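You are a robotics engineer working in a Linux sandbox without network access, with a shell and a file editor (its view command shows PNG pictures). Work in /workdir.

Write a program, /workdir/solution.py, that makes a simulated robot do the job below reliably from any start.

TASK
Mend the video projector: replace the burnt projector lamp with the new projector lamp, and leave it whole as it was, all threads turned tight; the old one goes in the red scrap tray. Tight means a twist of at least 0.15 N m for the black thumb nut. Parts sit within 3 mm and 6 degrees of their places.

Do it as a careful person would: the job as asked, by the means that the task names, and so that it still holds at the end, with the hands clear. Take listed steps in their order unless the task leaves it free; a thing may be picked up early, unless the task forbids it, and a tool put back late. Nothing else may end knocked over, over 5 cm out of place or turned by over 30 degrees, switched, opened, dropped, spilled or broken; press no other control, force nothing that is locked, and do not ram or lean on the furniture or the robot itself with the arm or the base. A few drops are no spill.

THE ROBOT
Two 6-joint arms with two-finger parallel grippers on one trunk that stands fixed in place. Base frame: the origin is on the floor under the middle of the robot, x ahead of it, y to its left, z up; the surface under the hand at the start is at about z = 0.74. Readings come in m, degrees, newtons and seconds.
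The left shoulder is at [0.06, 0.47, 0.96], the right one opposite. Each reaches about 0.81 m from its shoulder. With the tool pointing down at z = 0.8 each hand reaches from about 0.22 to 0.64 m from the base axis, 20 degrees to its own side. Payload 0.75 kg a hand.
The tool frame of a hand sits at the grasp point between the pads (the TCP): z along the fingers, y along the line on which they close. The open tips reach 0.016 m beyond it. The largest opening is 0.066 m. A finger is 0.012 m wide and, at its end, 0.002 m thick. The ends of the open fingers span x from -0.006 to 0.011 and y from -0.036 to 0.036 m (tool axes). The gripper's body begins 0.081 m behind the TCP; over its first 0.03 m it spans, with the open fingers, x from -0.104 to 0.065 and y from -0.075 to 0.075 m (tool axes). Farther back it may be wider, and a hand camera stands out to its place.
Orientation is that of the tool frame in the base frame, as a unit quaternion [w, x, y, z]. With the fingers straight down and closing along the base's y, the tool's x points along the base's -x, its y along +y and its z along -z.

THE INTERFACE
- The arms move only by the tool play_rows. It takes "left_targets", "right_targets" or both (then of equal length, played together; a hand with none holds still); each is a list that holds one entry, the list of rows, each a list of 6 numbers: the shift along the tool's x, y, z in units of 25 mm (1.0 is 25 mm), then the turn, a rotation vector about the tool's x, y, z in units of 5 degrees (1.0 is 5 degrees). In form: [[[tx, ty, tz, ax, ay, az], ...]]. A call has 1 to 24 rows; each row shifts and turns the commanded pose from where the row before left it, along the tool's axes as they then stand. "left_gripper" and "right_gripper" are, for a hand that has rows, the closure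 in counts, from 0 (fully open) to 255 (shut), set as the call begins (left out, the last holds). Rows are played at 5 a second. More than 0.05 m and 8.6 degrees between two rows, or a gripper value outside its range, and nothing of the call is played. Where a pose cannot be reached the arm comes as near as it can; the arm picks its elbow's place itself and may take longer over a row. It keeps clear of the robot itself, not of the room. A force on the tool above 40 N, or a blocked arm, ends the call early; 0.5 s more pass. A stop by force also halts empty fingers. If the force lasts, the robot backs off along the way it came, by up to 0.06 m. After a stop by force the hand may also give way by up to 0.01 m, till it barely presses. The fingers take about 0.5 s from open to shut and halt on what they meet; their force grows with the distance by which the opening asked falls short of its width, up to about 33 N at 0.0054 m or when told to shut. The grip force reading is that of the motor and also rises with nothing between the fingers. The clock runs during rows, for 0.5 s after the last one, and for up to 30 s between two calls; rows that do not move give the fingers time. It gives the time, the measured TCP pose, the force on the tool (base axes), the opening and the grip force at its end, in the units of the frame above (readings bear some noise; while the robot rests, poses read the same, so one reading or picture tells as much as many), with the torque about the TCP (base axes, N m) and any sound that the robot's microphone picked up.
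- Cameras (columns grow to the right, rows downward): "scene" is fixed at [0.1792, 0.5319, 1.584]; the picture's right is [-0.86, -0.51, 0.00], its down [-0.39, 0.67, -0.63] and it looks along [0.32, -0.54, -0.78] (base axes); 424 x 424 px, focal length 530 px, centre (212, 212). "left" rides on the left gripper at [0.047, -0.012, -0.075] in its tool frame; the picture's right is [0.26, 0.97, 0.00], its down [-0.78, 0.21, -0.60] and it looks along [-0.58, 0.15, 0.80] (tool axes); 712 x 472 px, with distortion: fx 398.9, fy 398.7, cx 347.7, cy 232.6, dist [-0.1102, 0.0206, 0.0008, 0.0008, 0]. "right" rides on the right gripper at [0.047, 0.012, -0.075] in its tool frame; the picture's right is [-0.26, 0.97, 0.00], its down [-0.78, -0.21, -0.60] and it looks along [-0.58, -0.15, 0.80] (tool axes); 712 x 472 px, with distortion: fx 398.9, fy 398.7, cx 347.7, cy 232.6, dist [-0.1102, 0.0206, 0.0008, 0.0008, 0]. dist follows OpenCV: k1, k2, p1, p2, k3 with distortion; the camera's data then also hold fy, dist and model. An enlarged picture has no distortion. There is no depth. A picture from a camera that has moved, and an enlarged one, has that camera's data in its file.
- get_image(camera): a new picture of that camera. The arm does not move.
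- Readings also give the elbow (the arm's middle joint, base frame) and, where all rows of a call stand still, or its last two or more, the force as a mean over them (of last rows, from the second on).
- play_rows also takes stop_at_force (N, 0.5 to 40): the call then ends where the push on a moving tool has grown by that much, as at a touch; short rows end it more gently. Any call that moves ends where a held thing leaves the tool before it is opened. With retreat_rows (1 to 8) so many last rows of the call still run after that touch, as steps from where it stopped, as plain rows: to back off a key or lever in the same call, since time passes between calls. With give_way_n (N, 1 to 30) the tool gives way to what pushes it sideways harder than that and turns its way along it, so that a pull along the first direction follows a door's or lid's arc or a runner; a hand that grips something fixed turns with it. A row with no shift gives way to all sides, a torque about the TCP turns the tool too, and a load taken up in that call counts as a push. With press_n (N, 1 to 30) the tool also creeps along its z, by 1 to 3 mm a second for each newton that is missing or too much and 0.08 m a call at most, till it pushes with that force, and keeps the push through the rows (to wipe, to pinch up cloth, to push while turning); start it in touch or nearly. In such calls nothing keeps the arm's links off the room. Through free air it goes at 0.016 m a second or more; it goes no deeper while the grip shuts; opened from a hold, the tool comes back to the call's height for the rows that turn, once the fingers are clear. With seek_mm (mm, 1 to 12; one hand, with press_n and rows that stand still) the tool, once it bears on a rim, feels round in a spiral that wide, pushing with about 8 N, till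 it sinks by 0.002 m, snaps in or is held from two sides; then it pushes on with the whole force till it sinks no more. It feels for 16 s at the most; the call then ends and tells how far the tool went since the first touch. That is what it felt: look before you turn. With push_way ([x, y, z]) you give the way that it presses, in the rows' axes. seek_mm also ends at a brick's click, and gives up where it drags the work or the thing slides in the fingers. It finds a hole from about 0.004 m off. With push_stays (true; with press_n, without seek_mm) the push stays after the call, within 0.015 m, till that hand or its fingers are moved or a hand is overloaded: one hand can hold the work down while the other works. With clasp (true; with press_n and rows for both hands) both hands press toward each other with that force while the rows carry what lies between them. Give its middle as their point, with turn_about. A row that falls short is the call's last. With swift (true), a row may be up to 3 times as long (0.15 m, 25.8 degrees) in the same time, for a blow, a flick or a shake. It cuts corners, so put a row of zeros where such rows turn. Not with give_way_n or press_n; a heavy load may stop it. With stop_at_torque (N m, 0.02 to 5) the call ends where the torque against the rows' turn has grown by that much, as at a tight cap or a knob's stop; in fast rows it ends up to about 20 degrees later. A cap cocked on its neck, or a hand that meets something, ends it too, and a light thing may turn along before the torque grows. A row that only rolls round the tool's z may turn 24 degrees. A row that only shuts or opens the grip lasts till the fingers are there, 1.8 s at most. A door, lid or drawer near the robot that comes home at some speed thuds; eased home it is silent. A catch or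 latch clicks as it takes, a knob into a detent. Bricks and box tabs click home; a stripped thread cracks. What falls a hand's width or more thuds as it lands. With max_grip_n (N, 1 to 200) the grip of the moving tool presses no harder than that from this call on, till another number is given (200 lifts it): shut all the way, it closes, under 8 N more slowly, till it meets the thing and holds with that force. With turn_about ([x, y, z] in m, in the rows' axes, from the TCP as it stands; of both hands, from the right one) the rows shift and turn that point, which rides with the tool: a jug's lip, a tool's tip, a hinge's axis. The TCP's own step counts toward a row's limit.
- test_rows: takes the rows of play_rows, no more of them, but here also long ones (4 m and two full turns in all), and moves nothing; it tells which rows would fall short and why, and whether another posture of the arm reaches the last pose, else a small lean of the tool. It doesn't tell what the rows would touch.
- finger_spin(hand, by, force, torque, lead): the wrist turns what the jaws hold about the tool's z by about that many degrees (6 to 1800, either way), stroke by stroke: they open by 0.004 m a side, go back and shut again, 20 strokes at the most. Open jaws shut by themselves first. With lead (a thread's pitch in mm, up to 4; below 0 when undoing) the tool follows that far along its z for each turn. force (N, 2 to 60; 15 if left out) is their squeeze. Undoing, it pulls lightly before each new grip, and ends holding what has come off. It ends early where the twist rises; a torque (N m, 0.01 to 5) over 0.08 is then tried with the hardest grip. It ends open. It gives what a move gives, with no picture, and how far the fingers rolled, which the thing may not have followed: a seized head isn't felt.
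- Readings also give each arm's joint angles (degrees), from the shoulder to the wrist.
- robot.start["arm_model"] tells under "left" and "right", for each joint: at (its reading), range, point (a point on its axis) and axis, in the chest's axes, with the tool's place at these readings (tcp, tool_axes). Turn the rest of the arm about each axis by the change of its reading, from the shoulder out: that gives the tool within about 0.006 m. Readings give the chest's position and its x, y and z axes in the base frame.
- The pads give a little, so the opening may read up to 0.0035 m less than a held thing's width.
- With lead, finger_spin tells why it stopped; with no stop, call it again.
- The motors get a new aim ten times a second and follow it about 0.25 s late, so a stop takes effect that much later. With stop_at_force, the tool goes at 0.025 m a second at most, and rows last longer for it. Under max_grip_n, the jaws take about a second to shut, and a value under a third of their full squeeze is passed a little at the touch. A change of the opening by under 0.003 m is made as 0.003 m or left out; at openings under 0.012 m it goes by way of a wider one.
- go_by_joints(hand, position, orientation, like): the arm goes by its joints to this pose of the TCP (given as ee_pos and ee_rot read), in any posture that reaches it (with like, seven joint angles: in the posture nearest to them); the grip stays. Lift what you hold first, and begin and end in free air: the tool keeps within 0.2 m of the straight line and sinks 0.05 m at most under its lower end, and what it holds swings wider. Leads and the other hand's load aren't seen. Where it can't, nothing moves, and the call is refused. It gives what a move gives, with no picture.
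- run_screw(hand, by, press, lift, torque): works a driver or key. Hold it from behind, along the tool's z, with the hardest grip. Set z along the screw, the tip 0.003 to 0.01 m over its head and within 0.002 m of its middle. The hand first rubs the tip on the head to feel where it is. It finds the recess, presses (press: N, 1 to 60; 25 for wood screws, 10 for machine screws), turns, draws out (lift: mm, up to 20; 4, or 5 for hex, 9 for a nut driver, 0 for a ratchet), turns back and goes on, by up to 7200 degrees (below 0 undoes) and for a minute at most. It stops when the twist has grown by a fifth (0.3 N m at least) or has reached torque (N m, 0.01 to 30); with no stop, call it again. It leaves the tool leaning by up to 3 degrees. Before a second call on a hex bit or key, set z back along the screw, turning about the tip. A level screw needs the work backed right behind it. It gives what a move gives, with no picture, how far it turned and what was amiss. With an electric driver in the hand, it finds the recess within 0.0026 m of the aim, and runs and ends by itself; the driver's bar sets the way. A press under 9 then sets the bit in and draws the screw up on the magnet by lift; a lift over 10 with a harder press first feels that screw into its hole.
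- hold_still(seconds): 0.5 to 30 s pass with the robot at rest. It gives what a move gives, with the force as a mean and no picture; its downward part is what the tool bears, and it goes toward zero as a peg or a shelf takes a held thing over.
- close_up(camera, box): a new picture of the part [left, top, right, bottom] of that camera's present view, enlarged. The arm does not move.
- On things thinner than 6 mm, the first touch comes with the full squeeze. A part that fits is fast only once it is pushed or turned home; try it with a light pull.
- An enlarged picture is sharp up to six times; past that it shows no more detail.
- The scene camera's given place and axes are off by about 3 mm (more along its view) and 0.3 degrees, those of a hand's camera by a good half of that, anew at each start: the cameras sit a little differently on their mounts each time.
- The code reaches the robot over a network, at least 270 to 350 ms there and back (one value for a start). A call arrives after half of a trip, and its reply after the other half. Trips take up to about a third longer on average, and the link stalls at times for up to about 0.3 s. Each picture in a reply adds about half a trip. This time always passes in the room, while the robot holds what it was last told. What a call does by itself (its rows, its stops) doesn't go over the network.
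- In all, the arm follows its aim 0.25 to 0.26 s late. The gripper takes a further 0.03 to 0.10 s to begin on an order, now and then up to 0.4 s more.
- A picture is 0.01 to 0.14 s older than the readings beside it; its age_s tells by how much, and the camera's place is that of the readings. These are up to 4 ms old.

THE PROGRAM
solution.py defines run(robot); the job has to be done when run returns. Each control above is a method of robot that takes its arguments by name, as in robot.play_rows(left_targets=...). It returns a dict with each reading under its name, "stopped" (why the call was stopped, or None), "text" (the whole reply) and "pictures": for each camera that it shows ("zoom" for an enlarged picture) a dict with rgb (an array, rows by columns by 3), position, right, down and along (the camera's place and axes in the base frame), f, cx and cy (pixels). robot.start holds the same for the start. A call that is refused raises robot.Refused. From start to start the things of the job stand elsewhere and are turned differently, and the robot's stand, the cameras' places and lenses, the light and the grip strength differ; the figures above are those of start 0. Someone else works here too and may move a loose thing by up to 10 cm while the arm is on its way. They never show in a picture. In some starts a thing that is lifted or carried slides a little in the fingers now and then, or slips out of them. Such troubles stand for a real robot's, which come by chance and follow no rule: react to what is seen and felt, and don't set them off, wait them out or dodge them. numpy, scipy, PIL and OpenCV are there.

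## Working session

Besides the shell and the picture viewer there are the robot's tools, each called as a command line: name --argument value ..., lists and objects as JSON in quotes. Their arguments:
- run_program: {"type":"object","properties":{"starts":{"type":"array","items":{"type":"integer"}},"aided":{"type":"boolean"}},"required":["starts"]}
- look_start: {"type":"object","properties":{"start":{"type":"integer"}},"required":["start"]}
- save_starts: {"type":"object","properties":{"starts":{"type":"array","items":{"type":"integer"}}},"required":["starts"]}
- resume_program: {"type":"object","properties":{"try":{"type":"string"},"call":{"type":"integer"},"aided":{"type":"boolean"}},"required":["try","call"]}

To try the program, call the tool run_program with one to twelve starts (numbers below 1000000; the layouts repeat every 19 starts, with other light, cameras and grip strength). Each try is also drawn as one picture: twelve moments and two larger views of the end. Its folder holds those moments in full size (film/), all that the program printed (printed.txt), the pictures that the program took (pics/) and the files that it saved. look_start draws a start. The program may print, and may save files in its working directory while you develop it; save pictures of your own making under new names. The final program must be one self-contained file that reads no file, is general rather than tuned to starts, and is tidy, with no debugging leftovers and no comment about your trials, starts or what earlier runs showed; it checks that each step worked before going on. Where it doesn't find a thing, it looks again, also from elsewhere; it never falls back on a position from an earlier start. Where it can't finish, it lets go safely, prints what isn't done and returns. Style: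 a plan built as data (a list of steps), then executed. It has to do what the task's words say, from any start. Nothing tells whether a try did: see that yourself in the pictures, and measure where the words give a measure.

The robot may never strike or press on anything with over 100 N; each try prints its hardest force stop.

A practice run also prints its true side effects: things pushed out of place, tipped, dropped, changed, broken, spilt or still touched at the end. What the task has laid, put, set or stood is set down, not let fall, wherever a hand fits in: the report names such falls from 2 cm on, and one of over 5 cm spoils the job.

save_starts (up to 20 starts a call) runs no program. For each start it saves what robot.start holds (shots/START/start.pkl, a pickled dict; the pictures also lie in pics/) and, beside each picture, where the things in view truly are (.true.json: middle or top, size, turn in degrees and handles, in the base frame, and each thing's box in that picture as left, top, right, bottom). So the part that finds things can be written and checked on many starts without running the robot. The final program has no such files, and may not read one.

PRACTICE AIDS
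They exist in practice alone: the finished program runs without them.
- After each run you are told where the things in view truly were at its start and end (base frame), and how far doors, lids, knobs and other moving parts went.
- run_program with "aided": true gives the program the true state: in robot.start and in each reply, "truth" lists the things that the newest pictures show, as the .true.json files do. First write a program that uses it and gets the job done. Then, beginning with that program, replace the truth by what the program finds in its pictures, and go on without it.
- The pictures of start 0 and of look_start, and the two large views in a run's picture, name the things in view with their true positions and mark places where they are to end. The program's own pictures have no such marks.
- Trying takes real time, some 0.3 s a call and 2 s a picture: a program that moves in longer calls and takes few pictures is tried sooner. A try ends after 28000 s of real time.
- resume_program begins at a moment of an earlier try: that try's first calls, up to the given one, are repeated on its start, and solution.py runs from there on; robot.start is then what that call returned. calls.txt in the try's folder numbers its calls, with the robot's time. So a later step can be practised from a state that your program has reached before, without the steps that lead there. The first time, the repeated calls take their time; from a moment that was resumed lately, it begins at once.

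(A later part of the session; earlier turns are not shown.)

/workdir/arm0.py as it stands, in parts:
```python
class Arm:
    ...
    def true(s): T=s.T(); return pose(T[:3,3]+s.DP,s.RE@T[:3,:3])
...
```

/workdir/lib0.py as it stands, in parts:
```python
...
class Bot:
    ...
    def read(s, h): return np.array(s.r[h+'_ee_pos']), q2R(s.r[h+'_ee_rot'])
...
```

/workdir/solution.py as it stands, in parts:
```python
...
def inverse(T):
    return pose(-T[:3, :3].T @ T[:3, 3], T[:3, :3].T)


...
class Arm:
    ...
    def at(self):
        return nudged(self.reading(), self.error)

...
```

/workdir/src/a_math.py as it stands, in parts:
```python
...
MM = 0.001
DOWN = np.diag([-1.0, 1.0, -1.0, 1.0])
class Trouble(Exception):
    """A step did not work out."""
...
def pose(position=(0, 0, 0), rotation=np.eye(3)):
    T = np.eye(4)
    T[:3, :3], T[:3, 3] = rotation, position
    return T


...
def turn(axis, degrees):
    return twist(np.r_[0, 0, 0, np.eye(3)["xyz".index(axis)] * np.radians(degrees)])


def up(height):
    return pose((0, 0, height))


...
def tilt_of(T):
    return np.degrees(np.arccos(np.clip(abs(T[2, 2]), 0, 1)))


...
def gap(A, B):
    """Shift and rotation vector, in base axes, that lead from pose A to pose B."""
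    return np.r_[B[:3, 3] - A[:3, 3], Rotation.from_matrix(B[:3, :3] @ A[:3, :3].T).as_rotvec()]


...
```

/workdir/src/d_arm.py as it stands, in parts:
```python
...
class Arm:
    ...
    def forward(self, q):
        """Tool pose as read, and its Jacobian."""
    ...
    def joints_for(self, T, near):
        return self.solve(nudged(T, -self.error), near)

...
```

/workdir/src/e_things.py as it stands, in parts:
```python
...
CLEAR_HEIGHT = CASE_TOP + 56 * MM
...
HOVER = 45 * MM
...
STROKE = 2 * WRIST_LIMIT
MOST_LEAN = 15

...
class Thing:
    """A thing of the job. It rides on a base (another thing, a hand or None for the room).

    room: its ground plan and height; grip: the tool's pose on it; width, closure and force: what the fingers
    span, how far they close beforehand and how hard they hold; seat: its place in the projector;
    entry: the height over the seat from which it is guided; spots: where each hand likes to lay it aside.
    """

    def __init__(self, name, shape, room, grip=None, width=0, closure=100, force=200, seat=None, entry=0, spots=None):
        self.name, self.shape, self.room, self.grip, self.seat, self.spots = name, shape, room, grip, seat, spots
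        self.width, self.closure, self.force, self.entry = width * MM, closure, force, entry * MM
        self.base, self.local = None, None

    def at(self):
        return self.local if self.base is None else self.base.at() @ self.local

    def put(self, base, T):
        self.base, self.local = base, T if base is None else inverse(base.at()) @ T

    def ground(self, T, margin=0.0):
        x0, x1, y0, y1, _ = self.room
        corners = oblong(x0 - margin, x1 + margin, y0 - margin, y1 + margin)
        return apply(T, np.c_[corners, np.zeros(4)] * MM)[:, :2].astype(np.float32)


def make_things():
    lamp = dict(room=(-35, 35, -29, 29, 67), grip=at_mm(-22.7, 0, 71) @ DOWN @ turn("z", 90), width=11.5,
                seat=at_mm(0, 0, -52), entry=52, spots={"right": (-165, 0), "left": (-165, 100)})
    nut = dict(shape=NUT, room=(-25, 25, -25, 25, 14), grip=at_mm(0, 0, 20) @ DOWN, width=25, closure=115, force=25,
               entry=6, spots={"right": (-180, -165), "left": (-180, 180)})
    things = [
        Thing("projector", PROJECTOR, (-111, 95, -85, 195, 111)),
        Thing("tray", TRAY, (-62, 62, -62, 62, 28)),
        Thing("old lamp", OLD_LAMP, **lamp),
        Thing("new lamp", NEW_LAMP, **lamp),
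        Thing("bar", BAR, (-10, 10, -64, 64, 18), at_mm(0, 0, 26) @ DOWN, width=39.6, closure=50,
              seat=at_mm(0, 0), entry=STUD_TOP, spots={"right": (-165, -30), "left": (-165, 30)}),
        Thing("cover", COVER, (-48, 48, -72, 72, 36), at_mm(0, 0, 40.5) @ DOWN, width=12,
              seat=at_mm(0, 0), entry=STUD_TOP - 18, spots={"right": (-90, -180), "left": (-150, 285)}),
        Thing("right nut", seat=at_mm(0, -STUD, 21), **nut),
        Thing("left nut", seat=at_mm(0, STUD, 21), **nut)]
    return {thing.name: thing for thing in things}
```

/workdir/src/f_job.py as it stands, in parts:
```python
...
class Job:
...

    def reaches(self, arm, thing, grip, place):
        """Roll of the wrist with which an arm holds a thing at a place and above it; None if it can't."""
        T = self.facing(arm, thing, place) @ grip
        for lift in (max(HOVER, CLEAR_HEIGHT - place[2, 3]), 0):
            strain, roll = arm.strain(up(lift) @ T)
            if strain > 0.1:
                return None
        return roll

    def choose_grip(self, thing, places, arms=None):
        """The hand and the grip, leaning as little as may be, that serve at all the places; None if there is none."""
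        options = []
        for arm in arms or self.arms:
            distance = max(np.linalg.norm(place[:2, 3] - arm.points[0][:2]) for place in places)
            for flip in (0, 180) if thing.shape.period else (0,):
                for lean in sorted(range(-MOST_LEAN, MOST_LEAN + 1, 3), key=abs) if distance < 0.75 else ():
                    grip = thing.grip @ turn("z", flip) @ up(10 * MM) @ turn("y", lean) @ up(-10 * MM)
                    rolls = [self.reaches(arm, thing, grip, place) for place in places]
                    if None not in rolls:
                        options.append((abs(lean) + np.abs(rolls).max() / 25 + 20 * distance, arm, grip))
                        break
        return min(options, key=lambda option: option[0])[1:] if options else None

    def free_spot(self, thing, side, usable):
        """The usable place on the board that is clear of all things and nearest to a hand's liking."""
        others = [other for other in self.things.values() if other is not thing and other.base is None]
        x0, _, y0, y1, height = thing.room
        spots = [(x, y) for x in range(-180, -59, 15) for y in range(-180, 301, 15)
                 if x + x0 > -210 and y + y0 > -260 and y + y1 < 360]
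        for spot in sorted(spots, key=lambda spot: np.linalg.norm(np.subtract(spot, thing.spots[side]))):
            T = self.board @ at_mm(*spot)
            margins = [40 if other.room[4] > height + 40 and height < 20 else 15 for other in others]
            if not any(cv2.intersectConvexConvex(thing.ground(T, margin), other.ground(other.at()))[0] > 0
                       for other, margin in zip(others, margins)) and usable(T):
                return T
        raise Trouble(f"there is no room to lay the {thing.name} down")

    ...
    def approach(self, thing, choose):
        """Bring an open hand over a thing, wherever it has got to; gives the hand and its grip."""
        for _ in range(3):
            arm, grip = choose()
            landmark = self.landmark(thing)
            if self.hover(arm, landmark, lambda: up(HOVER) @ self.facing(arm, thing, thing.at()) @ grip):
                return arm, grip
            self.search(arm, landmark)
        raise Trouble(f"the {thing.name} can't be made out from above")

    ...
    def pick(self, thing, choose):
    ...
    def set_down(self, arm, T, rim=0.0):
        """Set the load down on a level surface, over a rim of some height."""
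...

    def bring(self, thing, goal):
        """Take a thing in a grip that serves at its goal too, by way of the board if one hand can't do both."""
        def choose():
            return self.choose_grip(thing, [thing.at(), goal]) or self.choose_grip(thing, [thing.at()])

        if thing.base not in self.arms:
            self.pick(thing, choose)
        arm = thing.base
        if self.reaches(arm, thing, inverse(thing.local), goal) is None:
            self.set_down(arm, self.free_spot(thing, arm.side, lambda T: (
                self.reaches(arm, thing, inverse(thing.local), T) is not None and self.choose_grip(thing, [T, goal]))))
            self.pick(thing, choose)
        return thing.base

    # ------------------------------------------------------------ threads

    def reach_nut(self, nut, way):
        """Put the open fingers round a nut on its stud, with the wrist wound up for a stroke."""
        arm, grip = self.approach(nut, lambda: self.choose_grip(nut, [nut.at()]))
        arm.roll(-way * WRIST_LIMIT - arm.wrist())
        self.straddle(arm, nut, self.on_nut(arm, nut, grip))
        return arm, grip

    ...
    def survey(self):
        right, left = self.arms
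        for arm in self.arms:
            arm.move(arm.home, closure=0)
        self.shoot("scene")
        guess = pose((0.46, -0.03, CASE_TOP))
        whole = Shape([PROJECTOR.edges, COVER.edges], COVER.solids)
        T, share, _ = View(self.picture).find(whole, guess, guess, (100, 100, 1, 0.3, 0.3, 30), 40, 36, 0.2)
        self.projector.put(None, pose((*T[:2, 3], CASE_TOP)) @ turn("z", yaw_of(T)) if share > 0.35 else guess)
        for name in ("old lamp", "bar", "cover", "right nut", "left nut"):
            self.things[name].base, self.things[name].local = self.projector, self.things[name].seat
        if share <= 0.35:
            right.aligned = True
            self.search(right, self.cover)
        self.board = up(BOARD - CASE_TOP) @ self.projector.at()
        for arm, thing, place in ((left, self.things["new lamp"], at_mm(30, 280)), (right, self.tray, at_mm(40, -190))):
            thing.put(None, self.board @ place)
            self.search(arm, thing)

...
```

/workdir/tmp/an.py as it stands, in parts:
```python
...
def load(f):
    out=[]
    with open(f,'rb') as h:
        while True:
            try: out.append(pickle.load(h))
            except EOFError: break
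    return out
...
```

```bash
cd /workdir && cat src/z_dev.py build.py fake.py mont.py
```

```text
# ================================================================ development harness
import pickle, base64, traceback, time
np.set_printoptions(precision=1, suppress=True, linewidth=200, floatmode="fixed")
JOB = [None]
def log(*a):
    with open("log.txt", "a") as f: print(f"{JOB[0].state['time_s']:6.1f}", *a, file=f)
def d6(x): return f"{x[:3]*1e3}{np.degrees(x[3:])}"
def wrap(cls, name, before=None, after=None):
    f = getattr(cls, name)
    def g(s, *a, **k):
        b = before(s, *a, **k) if before else None
        r = f(s, *a, **k)
        if after: after(s, b, r, *a, **k)
        return r
    setattr(cls, name, g)
FITS = []; N = [0, 0]
wrap(View, "find", after=lambda s, b, r, shape, *a, **k: FITS.append((s, shape, r)))
def mark(tag):
    v, shape, r = max(FITS, key=lambda f: merit(f[2])); im = JOB[0].canvas
    for u in v.edges(shape, r[0])[1]: cv2.circle(im, (int(u[0]*16), int(u[1]*16)), 14, (0, 255, 0), -1, cv2.LINE_AA, 4)
    cv2.imwrite(f"v{N[0]:03d}.jpg", im, [cv2.IMWRITE_JPEG_QUALITY, 88])
    t = " ".join(f"{f[2][1]:.2f}/{f[2][2]}" for f in FITS); FITS.clear(); return f"v{N[0]:03d} {tag} {t}"
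def shot(s, b, r, camera):
    N[0] += 1; s.canvas = s.picture["rgb"][:, :, ::-1].copy(); FITS.clear()
    pic = dict(s.picture); pic["rgb"] = cv2.imencode(".png", pic["rgb"])[1]
    pickle.dump(dict(pic=pic, camera=camera, snap=snap(s), state={k: v for k, v in s.state.items() if k not in ("pictures", "arm_model")}), open(f"v{N[0]:03d}.pkl", "wb"))
wrap(Job, "shoot", after=shot)
wrap(Job, "sight", lambda s, arm, t, roam=0: (arm.error.copy(), t.at()), lambda s, b, r, arm, t, roam=0: log(mark(f"sight {arm.side[0]} {t.name}"), "OK" if r else "FAIL", "err", d6(arm.error), "moved", gap(b[1], t.at())[:2]*1e3, f"{np.degrees(gap(b[1], t.at())[5]):.1f}"))
wrap(Job, "sight_load", lambda s, arm: arm.load.local, lambda s, b, r, arm: log(mark(f"load {arm.load.name}"), "OK" if r else "FAIL", "change", d6(gap(b, arm.load.local))))
wrap(Job, "stands", after=lambda s, b, r, arm, t, T: log(mark(f"stands {t.name}"), None if r is None else d6(r)))
def called(s, b, r, name, **k):
    N[1] += 1
    extra = [l for l in r["text"].split("\n") if "sound" in l.lower() or "short" in l.lower() or "heard" in l.lower()]
    if r.get("stopped") or extra or name == "finger_spin": log("  !!", name, r.get("stopped"), extra, r["text"][:300] if name == "finger_spin" else "")
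wrap(Job, "call", after=called)
def pt(s, T, point=np.zeros(3)):
    e = gap(T, s.at()); e[:3] = apply(s.at(), point) - apply(T, point); return d6(e)
wrap(Arm, "settle", lambda s, *a, **k: N[1], lambda s, b, r, T, within=0.0015, height=0, point=np.zeros(3), **k: (N[1] > b and within < 0.005) and log("  settle", r, N[1]-b, pt(s, T, point)))
wrap(Arm, "sink", lambda s, *a, **k: N[1], lambda s, b, r, T, point=np.zeros(3), *a, **k: log("  sink", N[1]-b, pt(s, T, point), "F", s.get("force")))
wrap(Job, "stroke", after=lambda s, b, r, arm, nut, grip, way, **k: log("  stroke", f"{r[0]:.0f}", pt(arm, s.on_nut(arm, nut, grip), Z*0.01), "w", arm.get("grip_width"), "M", arm.get("moment")[2]))
wrap(Job, "choose_grip", after=lambda s, b, r, t, *a: log("  grip", t.name, r and (r[0].side, round(tilt_of(r[1])), round(yaw_of(r[1])))))
wrap(Job, "free_spot", after=lambda s, b, r, t, *a: log("  spot", t.name, (inverse(s.board) @ r)[:2, 3]*1e3))
def snap(job):
    ref = lambda o: None if o is None else getattr(o, "side", None) or o.name
    return dict(t=job.state["time_s"], n=N[0], board=job.board,
        arms={a.side: {k: (ref(v) if k == "load" else v) for k, v in a.__dict__.items() if k != "bot"} for a in job.arms},
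        things={n: (ref(t.base), t.local) for n, t in job.things.items()})
def restore(robot, d):
    job = Job.__new__(Job); job.robot = robot; job.state = dict(robot.start); job.things = make_things(); job.arms = []
    job.projector, job.cover, job.tray = (job.things[n] for n in ("projector", "cover", "tray")); job.board = d["board"]; N[0] = d["n"]
    for side, v in d["arms"].items():
        a = Arm.__new__(Arm); a.__dict__.update(v); a.bot = job; a.load = job.things.get(v["load"]); job.arms.append(a)
    names = {**job.things, **{a.side: a for a in job.arms}, None: None}
    for n, (b, T) in d["things"].items(): job.things[n].base, job.things[n].local = names[b], T
    return job
def run(robot):
    job = JOB[0] = restore(robot, pickle.loads(base64.b64decode(BLOB))) if BLOB else Job(robot)
    for i, (action, *names) in list(enumerate(PLAN))[FIRST:LAST]:
        log("=====", i, action, names); pickle.dump(snap(job), open(f"ck{i}.pkl", "wb"))
        for attempt in range(3):
            try:
                getattr(job, action)(*(job.things[n] for n in names)); break
            except Trouble as e:
                log("TROUBLE", e); print(i, action, names, e)
        else:
            return
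    pickle.dump(snap(job), open(f"ck{LAST}.pkl", "wb")); log("DONE")
import sys,base64,pickle,os
# build.py [last] [run_dir first]   |  build.py final
parts=''.join(open(f'src/{f}.py').read() for f in ('a_math','b_shapes','c_vision','d_arm','e_things','f_job'))
a=sys.argv[1:]
if a and a[0]=='final': open('solution.py','w').write(parts+open('src/g_run.py').read()); sys.exit()
last=int(a[0]) if a else 99; blob=None; first=0
if len(a)>1:
    first=int(a[2]); raw=open(f'{a[1]}/ck{first}.pkl','rb').read(); blob=base64.b64encode(raw).decode(); t=pickle.loads(raw)['t']
    print('call',[l.split()[0] for l in open(a[1]+'/calls.txt') if l[0].isdigit() and abs(float(l.split()[1])-t)<0.051])
extra=open('src/y_try.py').read() if os.path.exists('src/y_try.py') else ''
open('solution.py','w').write(parts+open('src/z_dev.py').read()+extra+f'\nBLOB={blob!r}\nFIRST,LAST={first},{last}\n')
# dry run with a kinematic stand-in for the robot (no pictures): checks planning on all layouts
import sys,json,pickle,os,time
os.chdir('/workdir/tmp')
exec(''.join(open(f'/workdir/src/{f}.py').read() for f in ('a_math','b_shapes','c_vision','d_arm','e_things','f_job')))
class R: pass
for s in map(int,sys.argv[1:]):
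    r=R(); r.start=pickle.load(open(f'/workdir/shots/{s}/start.pkl','rb')); j=Job(r); tr={}
    for cam in ('left','right','scene'): tr.update({t['name']:t for t in json.load(open(f'/workdir/shots/{s}/pics/000_{cam}.true.json'))['things'] if 'centre' in t})
    P=lambda n,z: pose((*tr[n]['centre'][:2],z))@turn('z',tr[n]['yaw']+90)
    j.projector.put(None,P('grey lamp cover',CASE_TOP)); j.board=P('grey lamp cover',BOARD); j.tray.put(None,P('red scrap tray',BOARD)); j.things['new lamp'].put(None,P('new projector lamp',BOARD))
    for n in ("old lamp", "bar", "cover", "right nut", "left nut"): j.things[n].base,j.things[n].local=j.projector,j.things[n].seat
    out=[]; t0=time.time()
    def pick(t,choose):
        a,g=choose(); t.base,t.local,a.load=a,inverse(g),t; out.append(f"{t.name[0]+t.name.split()[-1][0]}:{a.side[0]}{tilt_of(g):.0f}")
    def sd(a,T,rim=0): a.load.put(None,T); a.load=None; out[-1]+='(%d,%d)'%tuple(np.round((inverse(j.board)@T)[:2,3]*1e3))
    def ins(a,seat): a.load.base,a.load.local=j.projector,seat; a.load=None
    j.pick,j.set_down,j.insert,j.hover=pick,sd,ins,lambda *a: True
    try:
        for act,*n in PLAN:
            if act in('lay_aside','scrap','fit'): getattr(j,act)(j.things[n[0]])
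    except Exception as e: out.append(repr(e))
    print(s,' '.join(out),f'{time.time()-t0:.0f}s')
import sys, cv2, numpy as np
# mont.py ncols scale files...
nc=int(sys.argv[1]); sc=float(sys.argv[2]); fs=sys.argv[3:]
ims=[]
for f in fs:
    im=cv2.imread(f)
    if im is None: print('missing',f); continue
    im=cv2.resize(im,None,fx=sc,fy=sc,interpolation=cv2.INTER_AREA if sc<1 else cv2.INTER_CUBIC)
    cv2.putText(im,f.split('/')[-1][:-4],(4,16),0,0.5,(0,255,0),1); ims.append(im)
H=max(i.shape[0] for i in ims); W=max(i.shape[1] for i in ims)
nr=-(-len(ims)//nc); out=np.zeros((nr*H,nc*W,3),np.uint8)
for k,im in enumerate(ims): out[k//nc*H:k//nc*H+im.shape[0],k%nc*W:k%nc*W+im.shape[1]]=im
cv2.imwrite('/workdir/tmp/a.png',out)
```

View /workdir/start0/pics/000_scene.png

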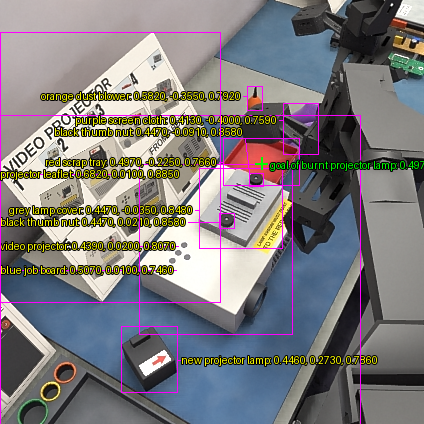

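```bash
cd /workdir && cat shots/0/pics/000_scene.true.json | head -c 5000; ls runs; ls runs/016 | head -30; ls shots
```

```text
{"time_s": 0.0, "things": [{"name": "new projector lamp", "centre": [0.446, 0.273, 0.786], "size": [0.058, 0.07, 0.067], "yaw": 65.0, "tilt": 0, "foot_top_z": [0.752, 0.819], "box": [121, 326, 177, 392]}, {"name": "grey lamp cover", "centre": [0.447, -0.035, 0.848], "size": [0.144, 0.096, 0.036], "yaw": -90.0, "tilt": 0, "foot_top_z": [0.83, 0.866], "box": [199, 168, 282, 248]}, {"name": "black thumb nut", "centre": [0.447, 0.021, 0.858], "size": [0.025, 0.025, 0.014], "yaw": -90.0, "tilt": 0, "foot_top_z": [0.851, 0.865], "box": [219, 213, 234, 228]}, {"name": "black thumb nut", "centre": [0.447, -0.091, 0.858], "size": [0.025, 0.025, 0.014], "yaw": -90.0, "tilt": 0, "foot_top_z": [0.851, 0.865], "box": [249, 173, 263, 186]}, {"name": "red scrap tray", "top": [0.497, -0.225, 0.756], "size": [0.116, 0.116], "yaw": 90.0}, {"name": "video projector", "centre": [0.439, 0.02, 0.807], "size": [0.28, 0.206, 0.111], "yaw": -90.0, "tilt": 0, "foot_top_z": [0.752, 0.863], "box": [139, 164, 292, 334]}, {"name": "blue screen spray", "centre": [0.272, -0.34, 0.795], "size": [0.032, 0.032, 0.11], "yaw": -90.0, "tilt": 0, "foot_top_z": [0.74, 0.85]}, {"name": "red scrap tray", "centre": [0.497, -0.225, 0.766], "size": [0.125, 0.125, 0.028], "yaw": -90.0, "tilt": 0, "foot_top_z": [0.752, 0.78], "box": [223, 138, 299, 185]}, {"name": "yellow swab tube", "centre": [0.268, -0.398, 0.78], "size": [0.023, 0.023, 0.08], "yaw": -90.0, "tilt": 0, "foot_top_z": [0.74, 0.82]}, {"name": "green polish jar", "centre": [0.272, 0.362, 0.769], "size": [0.038, 0.038, 0.058], "yaw": -90.0, "tilt": 0, "foot_top_z": [0.74, 0.798]}, {"name": "blue job board", "centre": [0.507,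 0.01, 0.746], "size": [0.62, 0.55, 0.012], "yaw": -90.0, "tilt": 0, "foot_top_z": [0.74, 0.752], "box": [0, 115, 360, 424]}, {"name": "purple screen cloth", "centre": [0.413, -0.4, 0.759], "corners": [[0.345, -0.31, 0.759], [0.369, -0.469, 0.742], [0.506, -0.425, 0.752], [0.483, -0.309, 0.747]], "top_z": 0.798, "own_corners": [[0.345, -0.31, 0.759], [0.418, -0.392, 0.741], [0.466, -0.446, 0.741], [0.441, -0.297, 0.74]], "lies_open": 0.24, "box": [283, 103, 318, 154]}, {"name": "red screen brush", "centre": [0.268, 0.422, 0.785], "size": [0.021, 0.021, 0.09], "yaw": -90.0, "tilt": 0, "foot_top_z": [0.74, 0.83]}, {"name": "orange dust blower", "centre": [0.582, -0.355, 0.792], "size": [0.034, 0.034, 0.104], "yaw": -90.0, "tilt": 0, "foot_top_z": [0.74, 0.844], "box": [247, 86, 262, 110]}, {"name": "projector leaflet", "centre": [0.682, 0.01, 0.885], "size": [0.42, 0.193, 0.265], "yaw": -90.0, "tilt": 0, "foot_top_z": [0.752, 1.017], "box": [0, 32, 220, 302]}]}002_start8
003_start3
004_start3
005_start3
005_start8
006_start3
007_start3
008_start3
009_start3
010_start3
011_start3
011_start8
012_start18
012_start3
012_start5
012_start8
013_start3
014_start0
014_start1
014_start10
014_start18
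014_start2
014_start4
014_start5
014_start8
015_start0
015_start1
016_start1
0
1
10
11
12
13
14
15
16
17
18
2
3
4
5
6
7
8
9ls: cannot access 'runs/016': No such file or directory
```

```bash
cd /workdir && python3 - <<'E'
import json
for s in range(19):
    tr={}
    for cam in ('left','right','scene'): tr.update({t['name']:t for t in json.load(open(f'/workdir/shots/{s}/pics/000_{cam}.true.json'))['things'] if 'centre' in t})
    w=tr['grey lamp cover']['centre']; 
    f=lambda n: (round((tr[n]['centre'][0]-w[0])*1e3),round((tr[n]['centre'][1]-w[1])*1e3)) if n in tr else None
    print(s,w[:2],'new',f('new projector lamp'),tr['new projector lamp']['centre'][:2],tr['new projector lamp']['yaw'],'board',f('blue job board'),'jar',f('green polish jar'),'spray',f('blue screen spray'),'leaf',f('projector leaflet'))
E
```

```text
0 [0.447, -0.035] new (-1, 308) [0.446, 0.273] 65.0 board (60, 45) jar (-175, 397) spray (-175, -305) leaf (235, 45)
1 [0.447, -0.035] new (19, 276) [0.466, 0.241] -51.0 board (60, 45) jar (-175, 397) spray (-175, -305) leaf (235, 45)
2 [0.447, -0.035] new (-9, 257) [0.438, 0.222] 111.0 board (60, 45) jar (-175, 397) spray (-175, -305) leaf (235, 45)
3 [0.447, -0.135] new (10, 291) [0.457, 0.156] -14.0 board (60, 45) jar (-175, 397) spray (-175, -305) leaf (235, 45)
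4 [0.447, -0.035] new (28, 295) [0.475, 0.26] 168.0 board (60, 45) jar (-175, 397) spray (-175, -305) leaf (235, 45)
5 [0.447, 0.065] new (-9, 308) [0.438, 0.373] -9.0 board (60, 45) jar (-175, 397) spray (-175, -305) leaf (235, 45)
6 [0.497, -0.135] new (96, 311) [0.593, 0.176] -108.0 board (60, 45) jar (-175, 397) spray (-175, -305) leaf (235, 45)
7 [0.447, -0.135] new (-8, 250) [0.439, 0.115] -14.0 board (60, 45) jar (-175, 397) spray (-175, -305) leaf (235, 45)
8 [0.447, -0.035] new (45, 301) [0.492, 0.266] -53.0 board (60, 45) jar (-175, 397) spray (-175, -305) leaf (235, 45)
9 [0.447, 0.015] new (-12, 300) [0.435, 0.315] -26.0 board (60, 45) jar None spray (-175, -305) leaf (235, 45)
10 [0.447, -0.035] new (-5, 301) [0.442, 0.266] 80.0 board (60, 45) jar (-175, 397) spray (-175, -305) leaf (235, 45)
11 [0.447, 0.015] new (113, 308) [0.56, 0.323] 7.0 board (60, 45) jar (-175, 397) spray (-175, -305) leaf (235, 45)
12 [0.447, 0.015] new (-18, 309) [0.429, 0.324] -175.0 board (60, 45) jar (-175, 397) spray (-175, -305) leaf None
13 [0.447, -0.135] new (18, 272) [0.465, 0.137] -155.0 board (60, 45) jar (-175, 397) spray (-175, -305) leaf None
14 [0.447, -0.035] new (-31, 269) [0.416, 0.234] 123.0 board (60, 45) jar (-175, 397) spray (-175, -305) leaf (235, 45)
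15 [0.447, -0.035] new (79, 269) [0.526, 0.234] 4.0 board (60, 45) jar (-175, 397) spray (-175, -305) leaf None
16 [0.447, -0.135] new (-45, 270) [0.402, 0.135] -74.0 board (60, 45) jar (-175, 397) spray (-175, -305) leaf (235, 45)
17 [0.447, -0.035] new (4, 281) [0.451, 0.246] -41.0 board (60, 45) jar (-175, 397) spray (-175, -305) leaf (235, 45)
18 [0.497, -0.085] new (11, 291) [0.508, 0.206] 22.0 board (60, 45) jar (-175, 397) spray (-175, -305) leaf (235, 45)
```

```bash
cd /workdir && cat > tmp/p1.py <<'E'
import sys,json,pickle,os,time
exec(''.join(open(f'/workdir/src/{f}.py').read() for f in ('a_math','b_shapes','c_vision','d_arm','e_things','f_job')))
class R: pass
r=R(); r.start=pickle.load(open('/workdir/shots/6/start.pkl','rb')); j=Job(r)
a=j.arms[1]
print(a.points, np.degrees(a.limits), np.degrees(a.zero))
for d in (0.5,0.54,0.58,0.6,0.62,0.64):
  row=[]
  for z in (0.78,0.823,0.868,0.9,0.957,1.0):
    T=pose((0.06,0.47,0))@turn('z',-30)@pose((d,0,z))@DOWN
    q=a.joints_for(T,a.zero); e=gap(a.forward(q)[0],T)
    row.append('%5.1f (%4.1f mm %4.1f deg) w%4.0f'%(np.degrees(q[2]),np.linalg.norm(e[:3])*1e3,np.degrees(np.linalg.norm(e[3:])),np.degrees(q[4])))
  print(d,*row)
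E
python3 tmp/p1.py
```

```text
[[0.06   0.4702 0.9119]
 [0.06   0.4702 0.96  ]
 [0.1745 0.3102 1.1942]
 [0.2908 0.1475 1.1949]
 [0.349  0.0662 1.1953]
 [0.3474 0.0682 1.0906]] [[-175.  175.]
 [-104.   70.]
 [   2.  178.]
 [-175.  175.]
 [-105.  126.]
 [-175.  175.]] [5.442e+01 2.881e+01 6.096e+01 8.000e-02 9.164e+01 5.413e+01]
0.5  79.8 ( 0.0 mm  0.0 deg) w  58  78.6 ( 0.0 mm  0.0 deg) w  63  76.0 ( 0.0 mm  0.0 deg) w  69  73.2 ( 0.0 mm  0.0 deg) w  74  66.2 ( 0.0 mm  0.0 deg) w  84  58.7 ( 0.0 mm  0.0 deg) w  92
0.54  64.9 ( 0.0 mm  0.0 deg) w  65  63.5 ( 0.0 mm  0.0 deg) w  70  60.4 ( 0.0 mm  0.0 deg) w  76  57.1 ( 0.0 mm  0.0 deg) w  81  48.0 ( 0.0 mm  0.0 deg) w  91  36.7 ( 0.0 mm  0.0 deg) w 101
0.58  44.5 ( 0.0 mm  0.0 deg) w  75  42.4 ( 0.0 mm  0.0 deg) w  80  37.4 ( 0.0 mm  0.0 deg) w  87  31.1 ( 0.0 mm  0.0 deg) w  94  26.0 ( 8.4 mm  1.0 deg) w 100  26.0 (19.4 mm  2.3 deg) w 103
0.6  26.5 ( 0.0 mm  0.0 deg) w  84  26.0 ( 1.8 mm  0.2 deg) w  88  26.0 ( 6.2 mm  0.8 deg) w  92  26.0 (10.8 mm  1.3 deg) w  94  26.0 (21.8 mm  2.7 deg) w  98  26.0 (32.6 mm  3.9 deg) w 101
0.62  26.0 (13.6 mm  1.7 deg) w  83  26.0 (15.6 mm  2.0 deg) w  86  26.0 (20.0 mm  2.5 deg) w  90  26.0 (24.4 mm  3.1 deg) w  92  26.0 (35.2 mm  4.3 deg) w  96  26.0 (45.6 mm  5.6 deg) w  99
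0.64  26.0 (27.5 mm  3.5 deg) w  81  26.0 (29.4 mm  3.7 deg) w  85  26.0 (33.6 mm  4.3 deg) w  88  26.0 (38.0 mm  4.8 deg) w  90  26.0 (48.5 mm  6.0 deg) w  94  26.0 (58.7 mm  7.2 deg) w  97
```

```bash
cd /workdir && python3 - <<'E'
import re
p='src/e_things.py'; s=open(p).read()
s=s.replace("MOST_LEAN = 15","MOST_LEAN = 21\nWIDEST = 66 * MM")
s=s.replace('''    room: its ground plan and height; grip: the tool's pose on it; width, closure and force: what the fingers
    span, how far they close beforehand and how hard they hold; seat: its place in the projector;
    entry: the height over the seat from which it is guided; spots: where each hand likes to lay it aside.
    """

    def __init__(self, name, shape, room, grip=None, width=0, closure=100, force=200, seat=None, entry=0, spots=None):
        self.name, self.shape, self.room, self.grip, self.seat, self.spots = name, shape, room, grip, seat, spots
        self.width, self.closure, self.force, self.entry = width * MM, closure, force, entry * MM
        self.base, self.local = None, None
''','''    room: its ground plan and height; grip: the tool's pose on it; handle: the x and y size of what the fingers
    take; force: how hard they hold; seat: its place in the projector; entry: the height over the seat from which
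    it is guided; spots: where each hand likes to lay it aside.
    """

    def __init__(self, name, shape, room, grip=None, handle=(0, 0), force=200, seat=None, entry=0, spots=None):
        self.name, self.shape, self.room, self.grip, self.seat, self.spots = name, shape, room, grip, seat, spots
        self.handle, self.force, self.entry = np.array(handle) * MM, force, entry * MM
        self.base, self.local, self.width = None, None, 0.0

    def span(self, grip):
        """The width between the fingers in a grip."""
        return self.handle[np.abs(grip[:2, 1]).argmax()]

    @property
    def closure(self):
        """How far the fingers may close and still pass it."""
        return 255 * (1 - max(self.width + 13 * MM, 38 * MM) / WIDEST)
''')
s=s.replace('turn("z", 90), width=11.5,','turn("z", 90), handle=(11.5, 31),')
s=s.replace('width=25, closure=115, force=25,','handle=(25, 25), force=25,')
s=s.replace('"left": (-180, 180)','"left": (-180, 165)')
s=s.replace('width=39.6, closure=50,','handle=(13.8, 39.6),')
s=s.replace('DOWN, width=12,','DOWN, handle=(56, 12),')
open(p,'w').write(s)
p='src/f_job.py'; s=open(p).read()
s=s.replace('''        for lift in (max(HOVER, CLEAR_HEIGHT - place[2, 3]), 0):
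            strain, roll = arm.strain(up(lift) @ T)
            if strain > 0.1:
                return None
        return roll
''','''        for lift, slack in ((max(HOVER, thing.entry + 10 * MM), 2), (max(CLEAR_HEIGHT - place[2, 3], 0), 20), (0, 0.1)):
            strain, roll = arm.strain(up(lift) @ T)
            if strain > slack:
                return None
        return roll
''')
s=s.replace('''            for flip in (0, 180) if thing.shape.period else (0,):
                for lean in sorted(range(-MOST_LEAN, MOST_LEAN + 1, 3), key=abs) if distance < 0.75 else ():
                    grip = thing.grip @ turn("z", flip) @ up(10 * MM) @ turn("y", lean) @ up(-10 * MM)
                    rolls = [self.reaches(arm, thing, grip, place) for place in places]
                    if None not in rolls:
                        options.append((abs(lean) + np.abs(rolls).max() / 25 + 20 * distance, arm, grip))
                        break
''','''            for flip in (0, 180, 90, 270) if thing.shape.period else (0,):
                upright = thing.grip @ turn("z", flip) @ up(10 * MM)
                if distance > 0.72 or thing.span(upright) > WIDEST - 20 * MM:
                    continue
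                for lean in sorted(range(-MOST_LEAN, MOST_LEAN + 1, 3), key=abs):
                    grip = up(abs(lean) * 0.08 * MM) @ upright @ turn("y", lean) @ up(-10 * MM)
                    rolls = [self.reaches(arm, thing, grip, place) for place in places]
                    if None not in rolls:
                        options.append((abs(lean) + np.abs(rolls).max() / 25 + 20 * distance + flip % 180 / 5, arm, grip))
                        break
''')
s=s.replace("if x + x0 > -210 and","if x + x0 > -215 and")
s=s.replace('''            arm, grip = choose()
            landmark = self.landmark(thing)
''','''            choice, landmark = choose(), self.landmark(thing)
            if choice is None:
                raise Trouble(f"the {thing.name} is out of reach")
            arm, grip = choice
            thing.width = thing.span(grip)
''')
open(p,'w').write(s)
p='fake.py'; s=open(p).read()
s=s.replace("{tilt_of(g):.0f}\")","{tilt_of(g):.0f}/{t.span(g)*1e3:.0f}\")")
open(p,'w').write(s)
p='src/z_dev.py'; s=open(p).read()
s=s.replace("things={n: (ref(t.base), t.local) for n, t in job.things.items()})","things={n: (ref(t.base), t.local, t.width) for n, t in job.things.items()})")
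s=s.replace('for n, (b, T) in d["things"].items(): job.things[n].base, job.things[n].local = names[b], T','for n, (b, T, w) in d["things"].items(): job.things[n].base, job.things[n].local, job.things[n].width = names[b], T, w')
open(p,'w').write(s)
E
nproc; for s in 0 1 3 5 6 9 11 12 14 15 16 18; do python3 fake.py $s & done; wait
```

```text
2
6 rn:r0/25(-180,-165) ln:r6/25(-180,-90) cc:r0/12(-90,-180) bb:r0/40(-165,15) ol:r0/12(50,-190) nl:l15/12(-165,135) nl:r0/12 bb:r0/40 cc:r0/12 rn:r0/25 ln:r6/25 4s
0 rn:r0/25(-180,-165) ln:l6/25(-180,165) cc:r6/12(-90,-180) bb:r6/40(-165,-30) ol:r0/12(50,-190) nl:l18/12 bb:r6/40 cc:r6/12 rn:r0/25 ln:l9/25 10s
1 rn:r0/25(-180,-165) ln:l6/25(-180,165) cc:r6/12(-90,-180) bb:r6/40(-165,-30) ol:r0/12(50,-190) nl:l18/12 bb:r6/40 cc:r6/12 rn:r0/25 ln:l9/25 9s
14 rn:r0/25(-180,-165) ln:l9/25(-180,165) cc:r6/12(-90,-180) bb:r6/40(-165,-30) ol:r0/12(50,-190) nl:l18/12 bb:r6/40 cc:r6/12 rn:r0/25 ln:l9/25 10s
15 rn:r0/25(-180,-165) ln:l9/25(-180,165) cc:r6/12(-90,-180) bb:r6/40(-165,-30) ol:r0/12(50,-190) nl:l18/12 bb:r6/40 cc:r6/12 rn:r0/25 ln:l9/25 10s
5 rn:l9/25(-180,165) ln:l0/25(-180,90) cc:l0/12(-150,285) bb:l0/40(-165,-15) ol:l0/12(-165,-135) ol:r0/12(50,-190) nl:l0/12 bb:l0/40 cc:l0/12 rn:l9/25 ln:l0/25 10s
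11 rn:r3/25(-180,-165) ln:l0/25(-180,165) cc:l12/12(-150,285) bb:l12/40(-165,30) ol:r12/12(50,-190) nl:l6/12 bb:l12/40 cc:l12/12 rn:r3/25 ln:l0/25 11s
9 rn:r3/25(-180,-165) ln:l0/25(-180,165) cc:l12/12(-150,285) bb:l12/40(-165,30) ol:r12/12(50,-190) nl:l6/12 bb:l12/40 cc:l12/12 rn:r3/25 ln:l0/25 11s
12 rn:r3/25(-180,-165) ln:l0/25(-180,165) cc:l12/12(-150,285) bb:l12/40(-165,30) ol:r12/12(50,-190) nl:l6/12 bb:l12/40 cc:l12/12 rn:r3/25 ln:l0/25 11s
3 rn:r0/25(-180,-165) ln:r0/25(-180,-90) cc:r0/12(-90,-180) bb:r0/40(-165,15) ol:r0/12(50,-190) nl:l0/12(-165,135) nl:r0/12 bb:r0/40 cc:r0/12 rn:r0/25 ln:r0/25 12s
18 rn:r0/25(-180,-165) ln:r15/25(-180,-90) cc:r6/12(-90,-180) bb:r3/40(-165,15) ol:r0/12(50,-190) nl:l0/12(-165,135) nl:r0/12 bb:r3/40 cc:r6/12 rn:r0/25 ln:r15/25 12s
16 rn:r0/25(-180,-165) ln:r0/25(-180,-90) cc:r0/12(-90,-180) bb:r0/40(-165,15) ol:r0/12(50,-190) nl:l0/12(-165,135) nl:r0/12 bb:r0/40 cc:r0/12 rn:r0/25 ln:r0/25 12s
```

```bash
cd /workdir && python3 - <<'E'
p='src/f_job.py'; s=open(p).read()
s=s.replace('def reaches(self, arm, thing, grip, place):','def reaches(self, arm, thing, grip, place, ease=0):')
s=s.replace('if strain > slack:','if strain > slack + ease:')
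s=s.replace('''    def choose_grip(self, thing, places, arms=None):
''','''    def carries_to(self, arm, place):
        return self.reaches(arm, arm.load, inverse(arm.load.local), place, 7) is not None

    def choose_grip(self, thing, places, most=MOST_LEAN):
''')
s=s.replace("for arm in arms or self.arms:","for arm in self.arms:")
s=s.replace("sorted(range(-MOST_LEAN, MOST_LEAN + 1, 3), key=abs)","sorted(range(-most, most + 1, 3), key=abs)")
old=s[s.index("    def bring(self"):s.index("    # ------------------------------------------------------------ threads")]
new='''    def bring(self, thing, goal):
        """Take a thing in a grip that serves at its goal too, by way of the board if one hand can't well do both."""
        if thing.base not in self.arms:
            best = self.choose_grip(thing, [goal])
            most = max(12, round(tilt_of(best[1])) + 3) if best else MOST_LEAN
            self.pick(thing, lambda: (self.choose_grip(thing, [thing.at(), goal], most)
                                      or self.choose_grip(thing, [thing.at()])))
        arm = thing.base
        if not self.carries_to(arm, goal):
            self.set_down(arm, self.free_spot(
                thing, arm.side, lambda T: self.carries_to(arm, T) and self.choose_grip(thing, [T, goal], 15)))
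            self.pick(thing, lambda: self.choose_grip(thing, [thing.at(), goal]))
        return thing.base

'''
s=s.replace(old,new)
s=s.replace('''        self.set_down(arm, self.free_spot(
            thing, arm.side, lambda T: self.reaches(arm, thing, inverse(thing.local), T) is not None))
''','''        self.set_down(arm, self.free_spot(thing, arm.side, lambda T: self.carries_to(arm, T)))
''')
open(p,'w').write(s)
E
for s in 0 5 6 9 18; do python3 fake.py $s & done; wait; python3 build.py; python3 -c "import ast;ast.parse(open('solution.py').read())"
```

```text
6 rn:r0/25(-180,-165) ln:r6/25(-180,-90) cc:r0/12(-90,-180) bb:r0/40(-165,15) ol:r0/12(50,-190) nl:l15/12(-165,135) nl:r0/12 bb:r0/40 cc:r0/12 rn:r0/25 ln:r6/25 3s
5 rn:l9/25(-180,165) ln:l0/25(-180,90) cc:l0/12(-150,285) bb:l0/40(-165,-15) ol:l0/12(-165,-135) ol:r0/12(50,-190) nl:l0/12 bb:l0/40 cc:l0/12 rn:l9/25 ln:l0/25 6s
9 rn:r3/25(-180,-165) ln:l0/25(-180,165) cc:l12/12(-150,285) bb:l12/40(-165,30) ol:r12/12(50,-190) nl:l6/12 bb:l12/40 cc:l12/12 rn:r3/25 ln:l0/25 7s
0 rn:r0/25(-180,-165) ln:l6/25(-180,165) cc:r6/12(-90,-180) bb:r6/40(-165,-30) ol:r0/12(50,-190) nl:l0/12(-165,90) nl:r0/12 bb:r6/40 cc:r6/12 rn:r0/25 ln:l9/25 8s
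18 rn:r0/25(-180,-165) ln:r15/25(-180,-90) cc:r6/12(-90,-180) bb:r3/40(-165,15) ol:r0/12(50,-190) nl:l0/12(-165,135) nl:r0/12 bb:r3/40 cc:r6/12 rn:r0/25 ln:r15/25 8s
```

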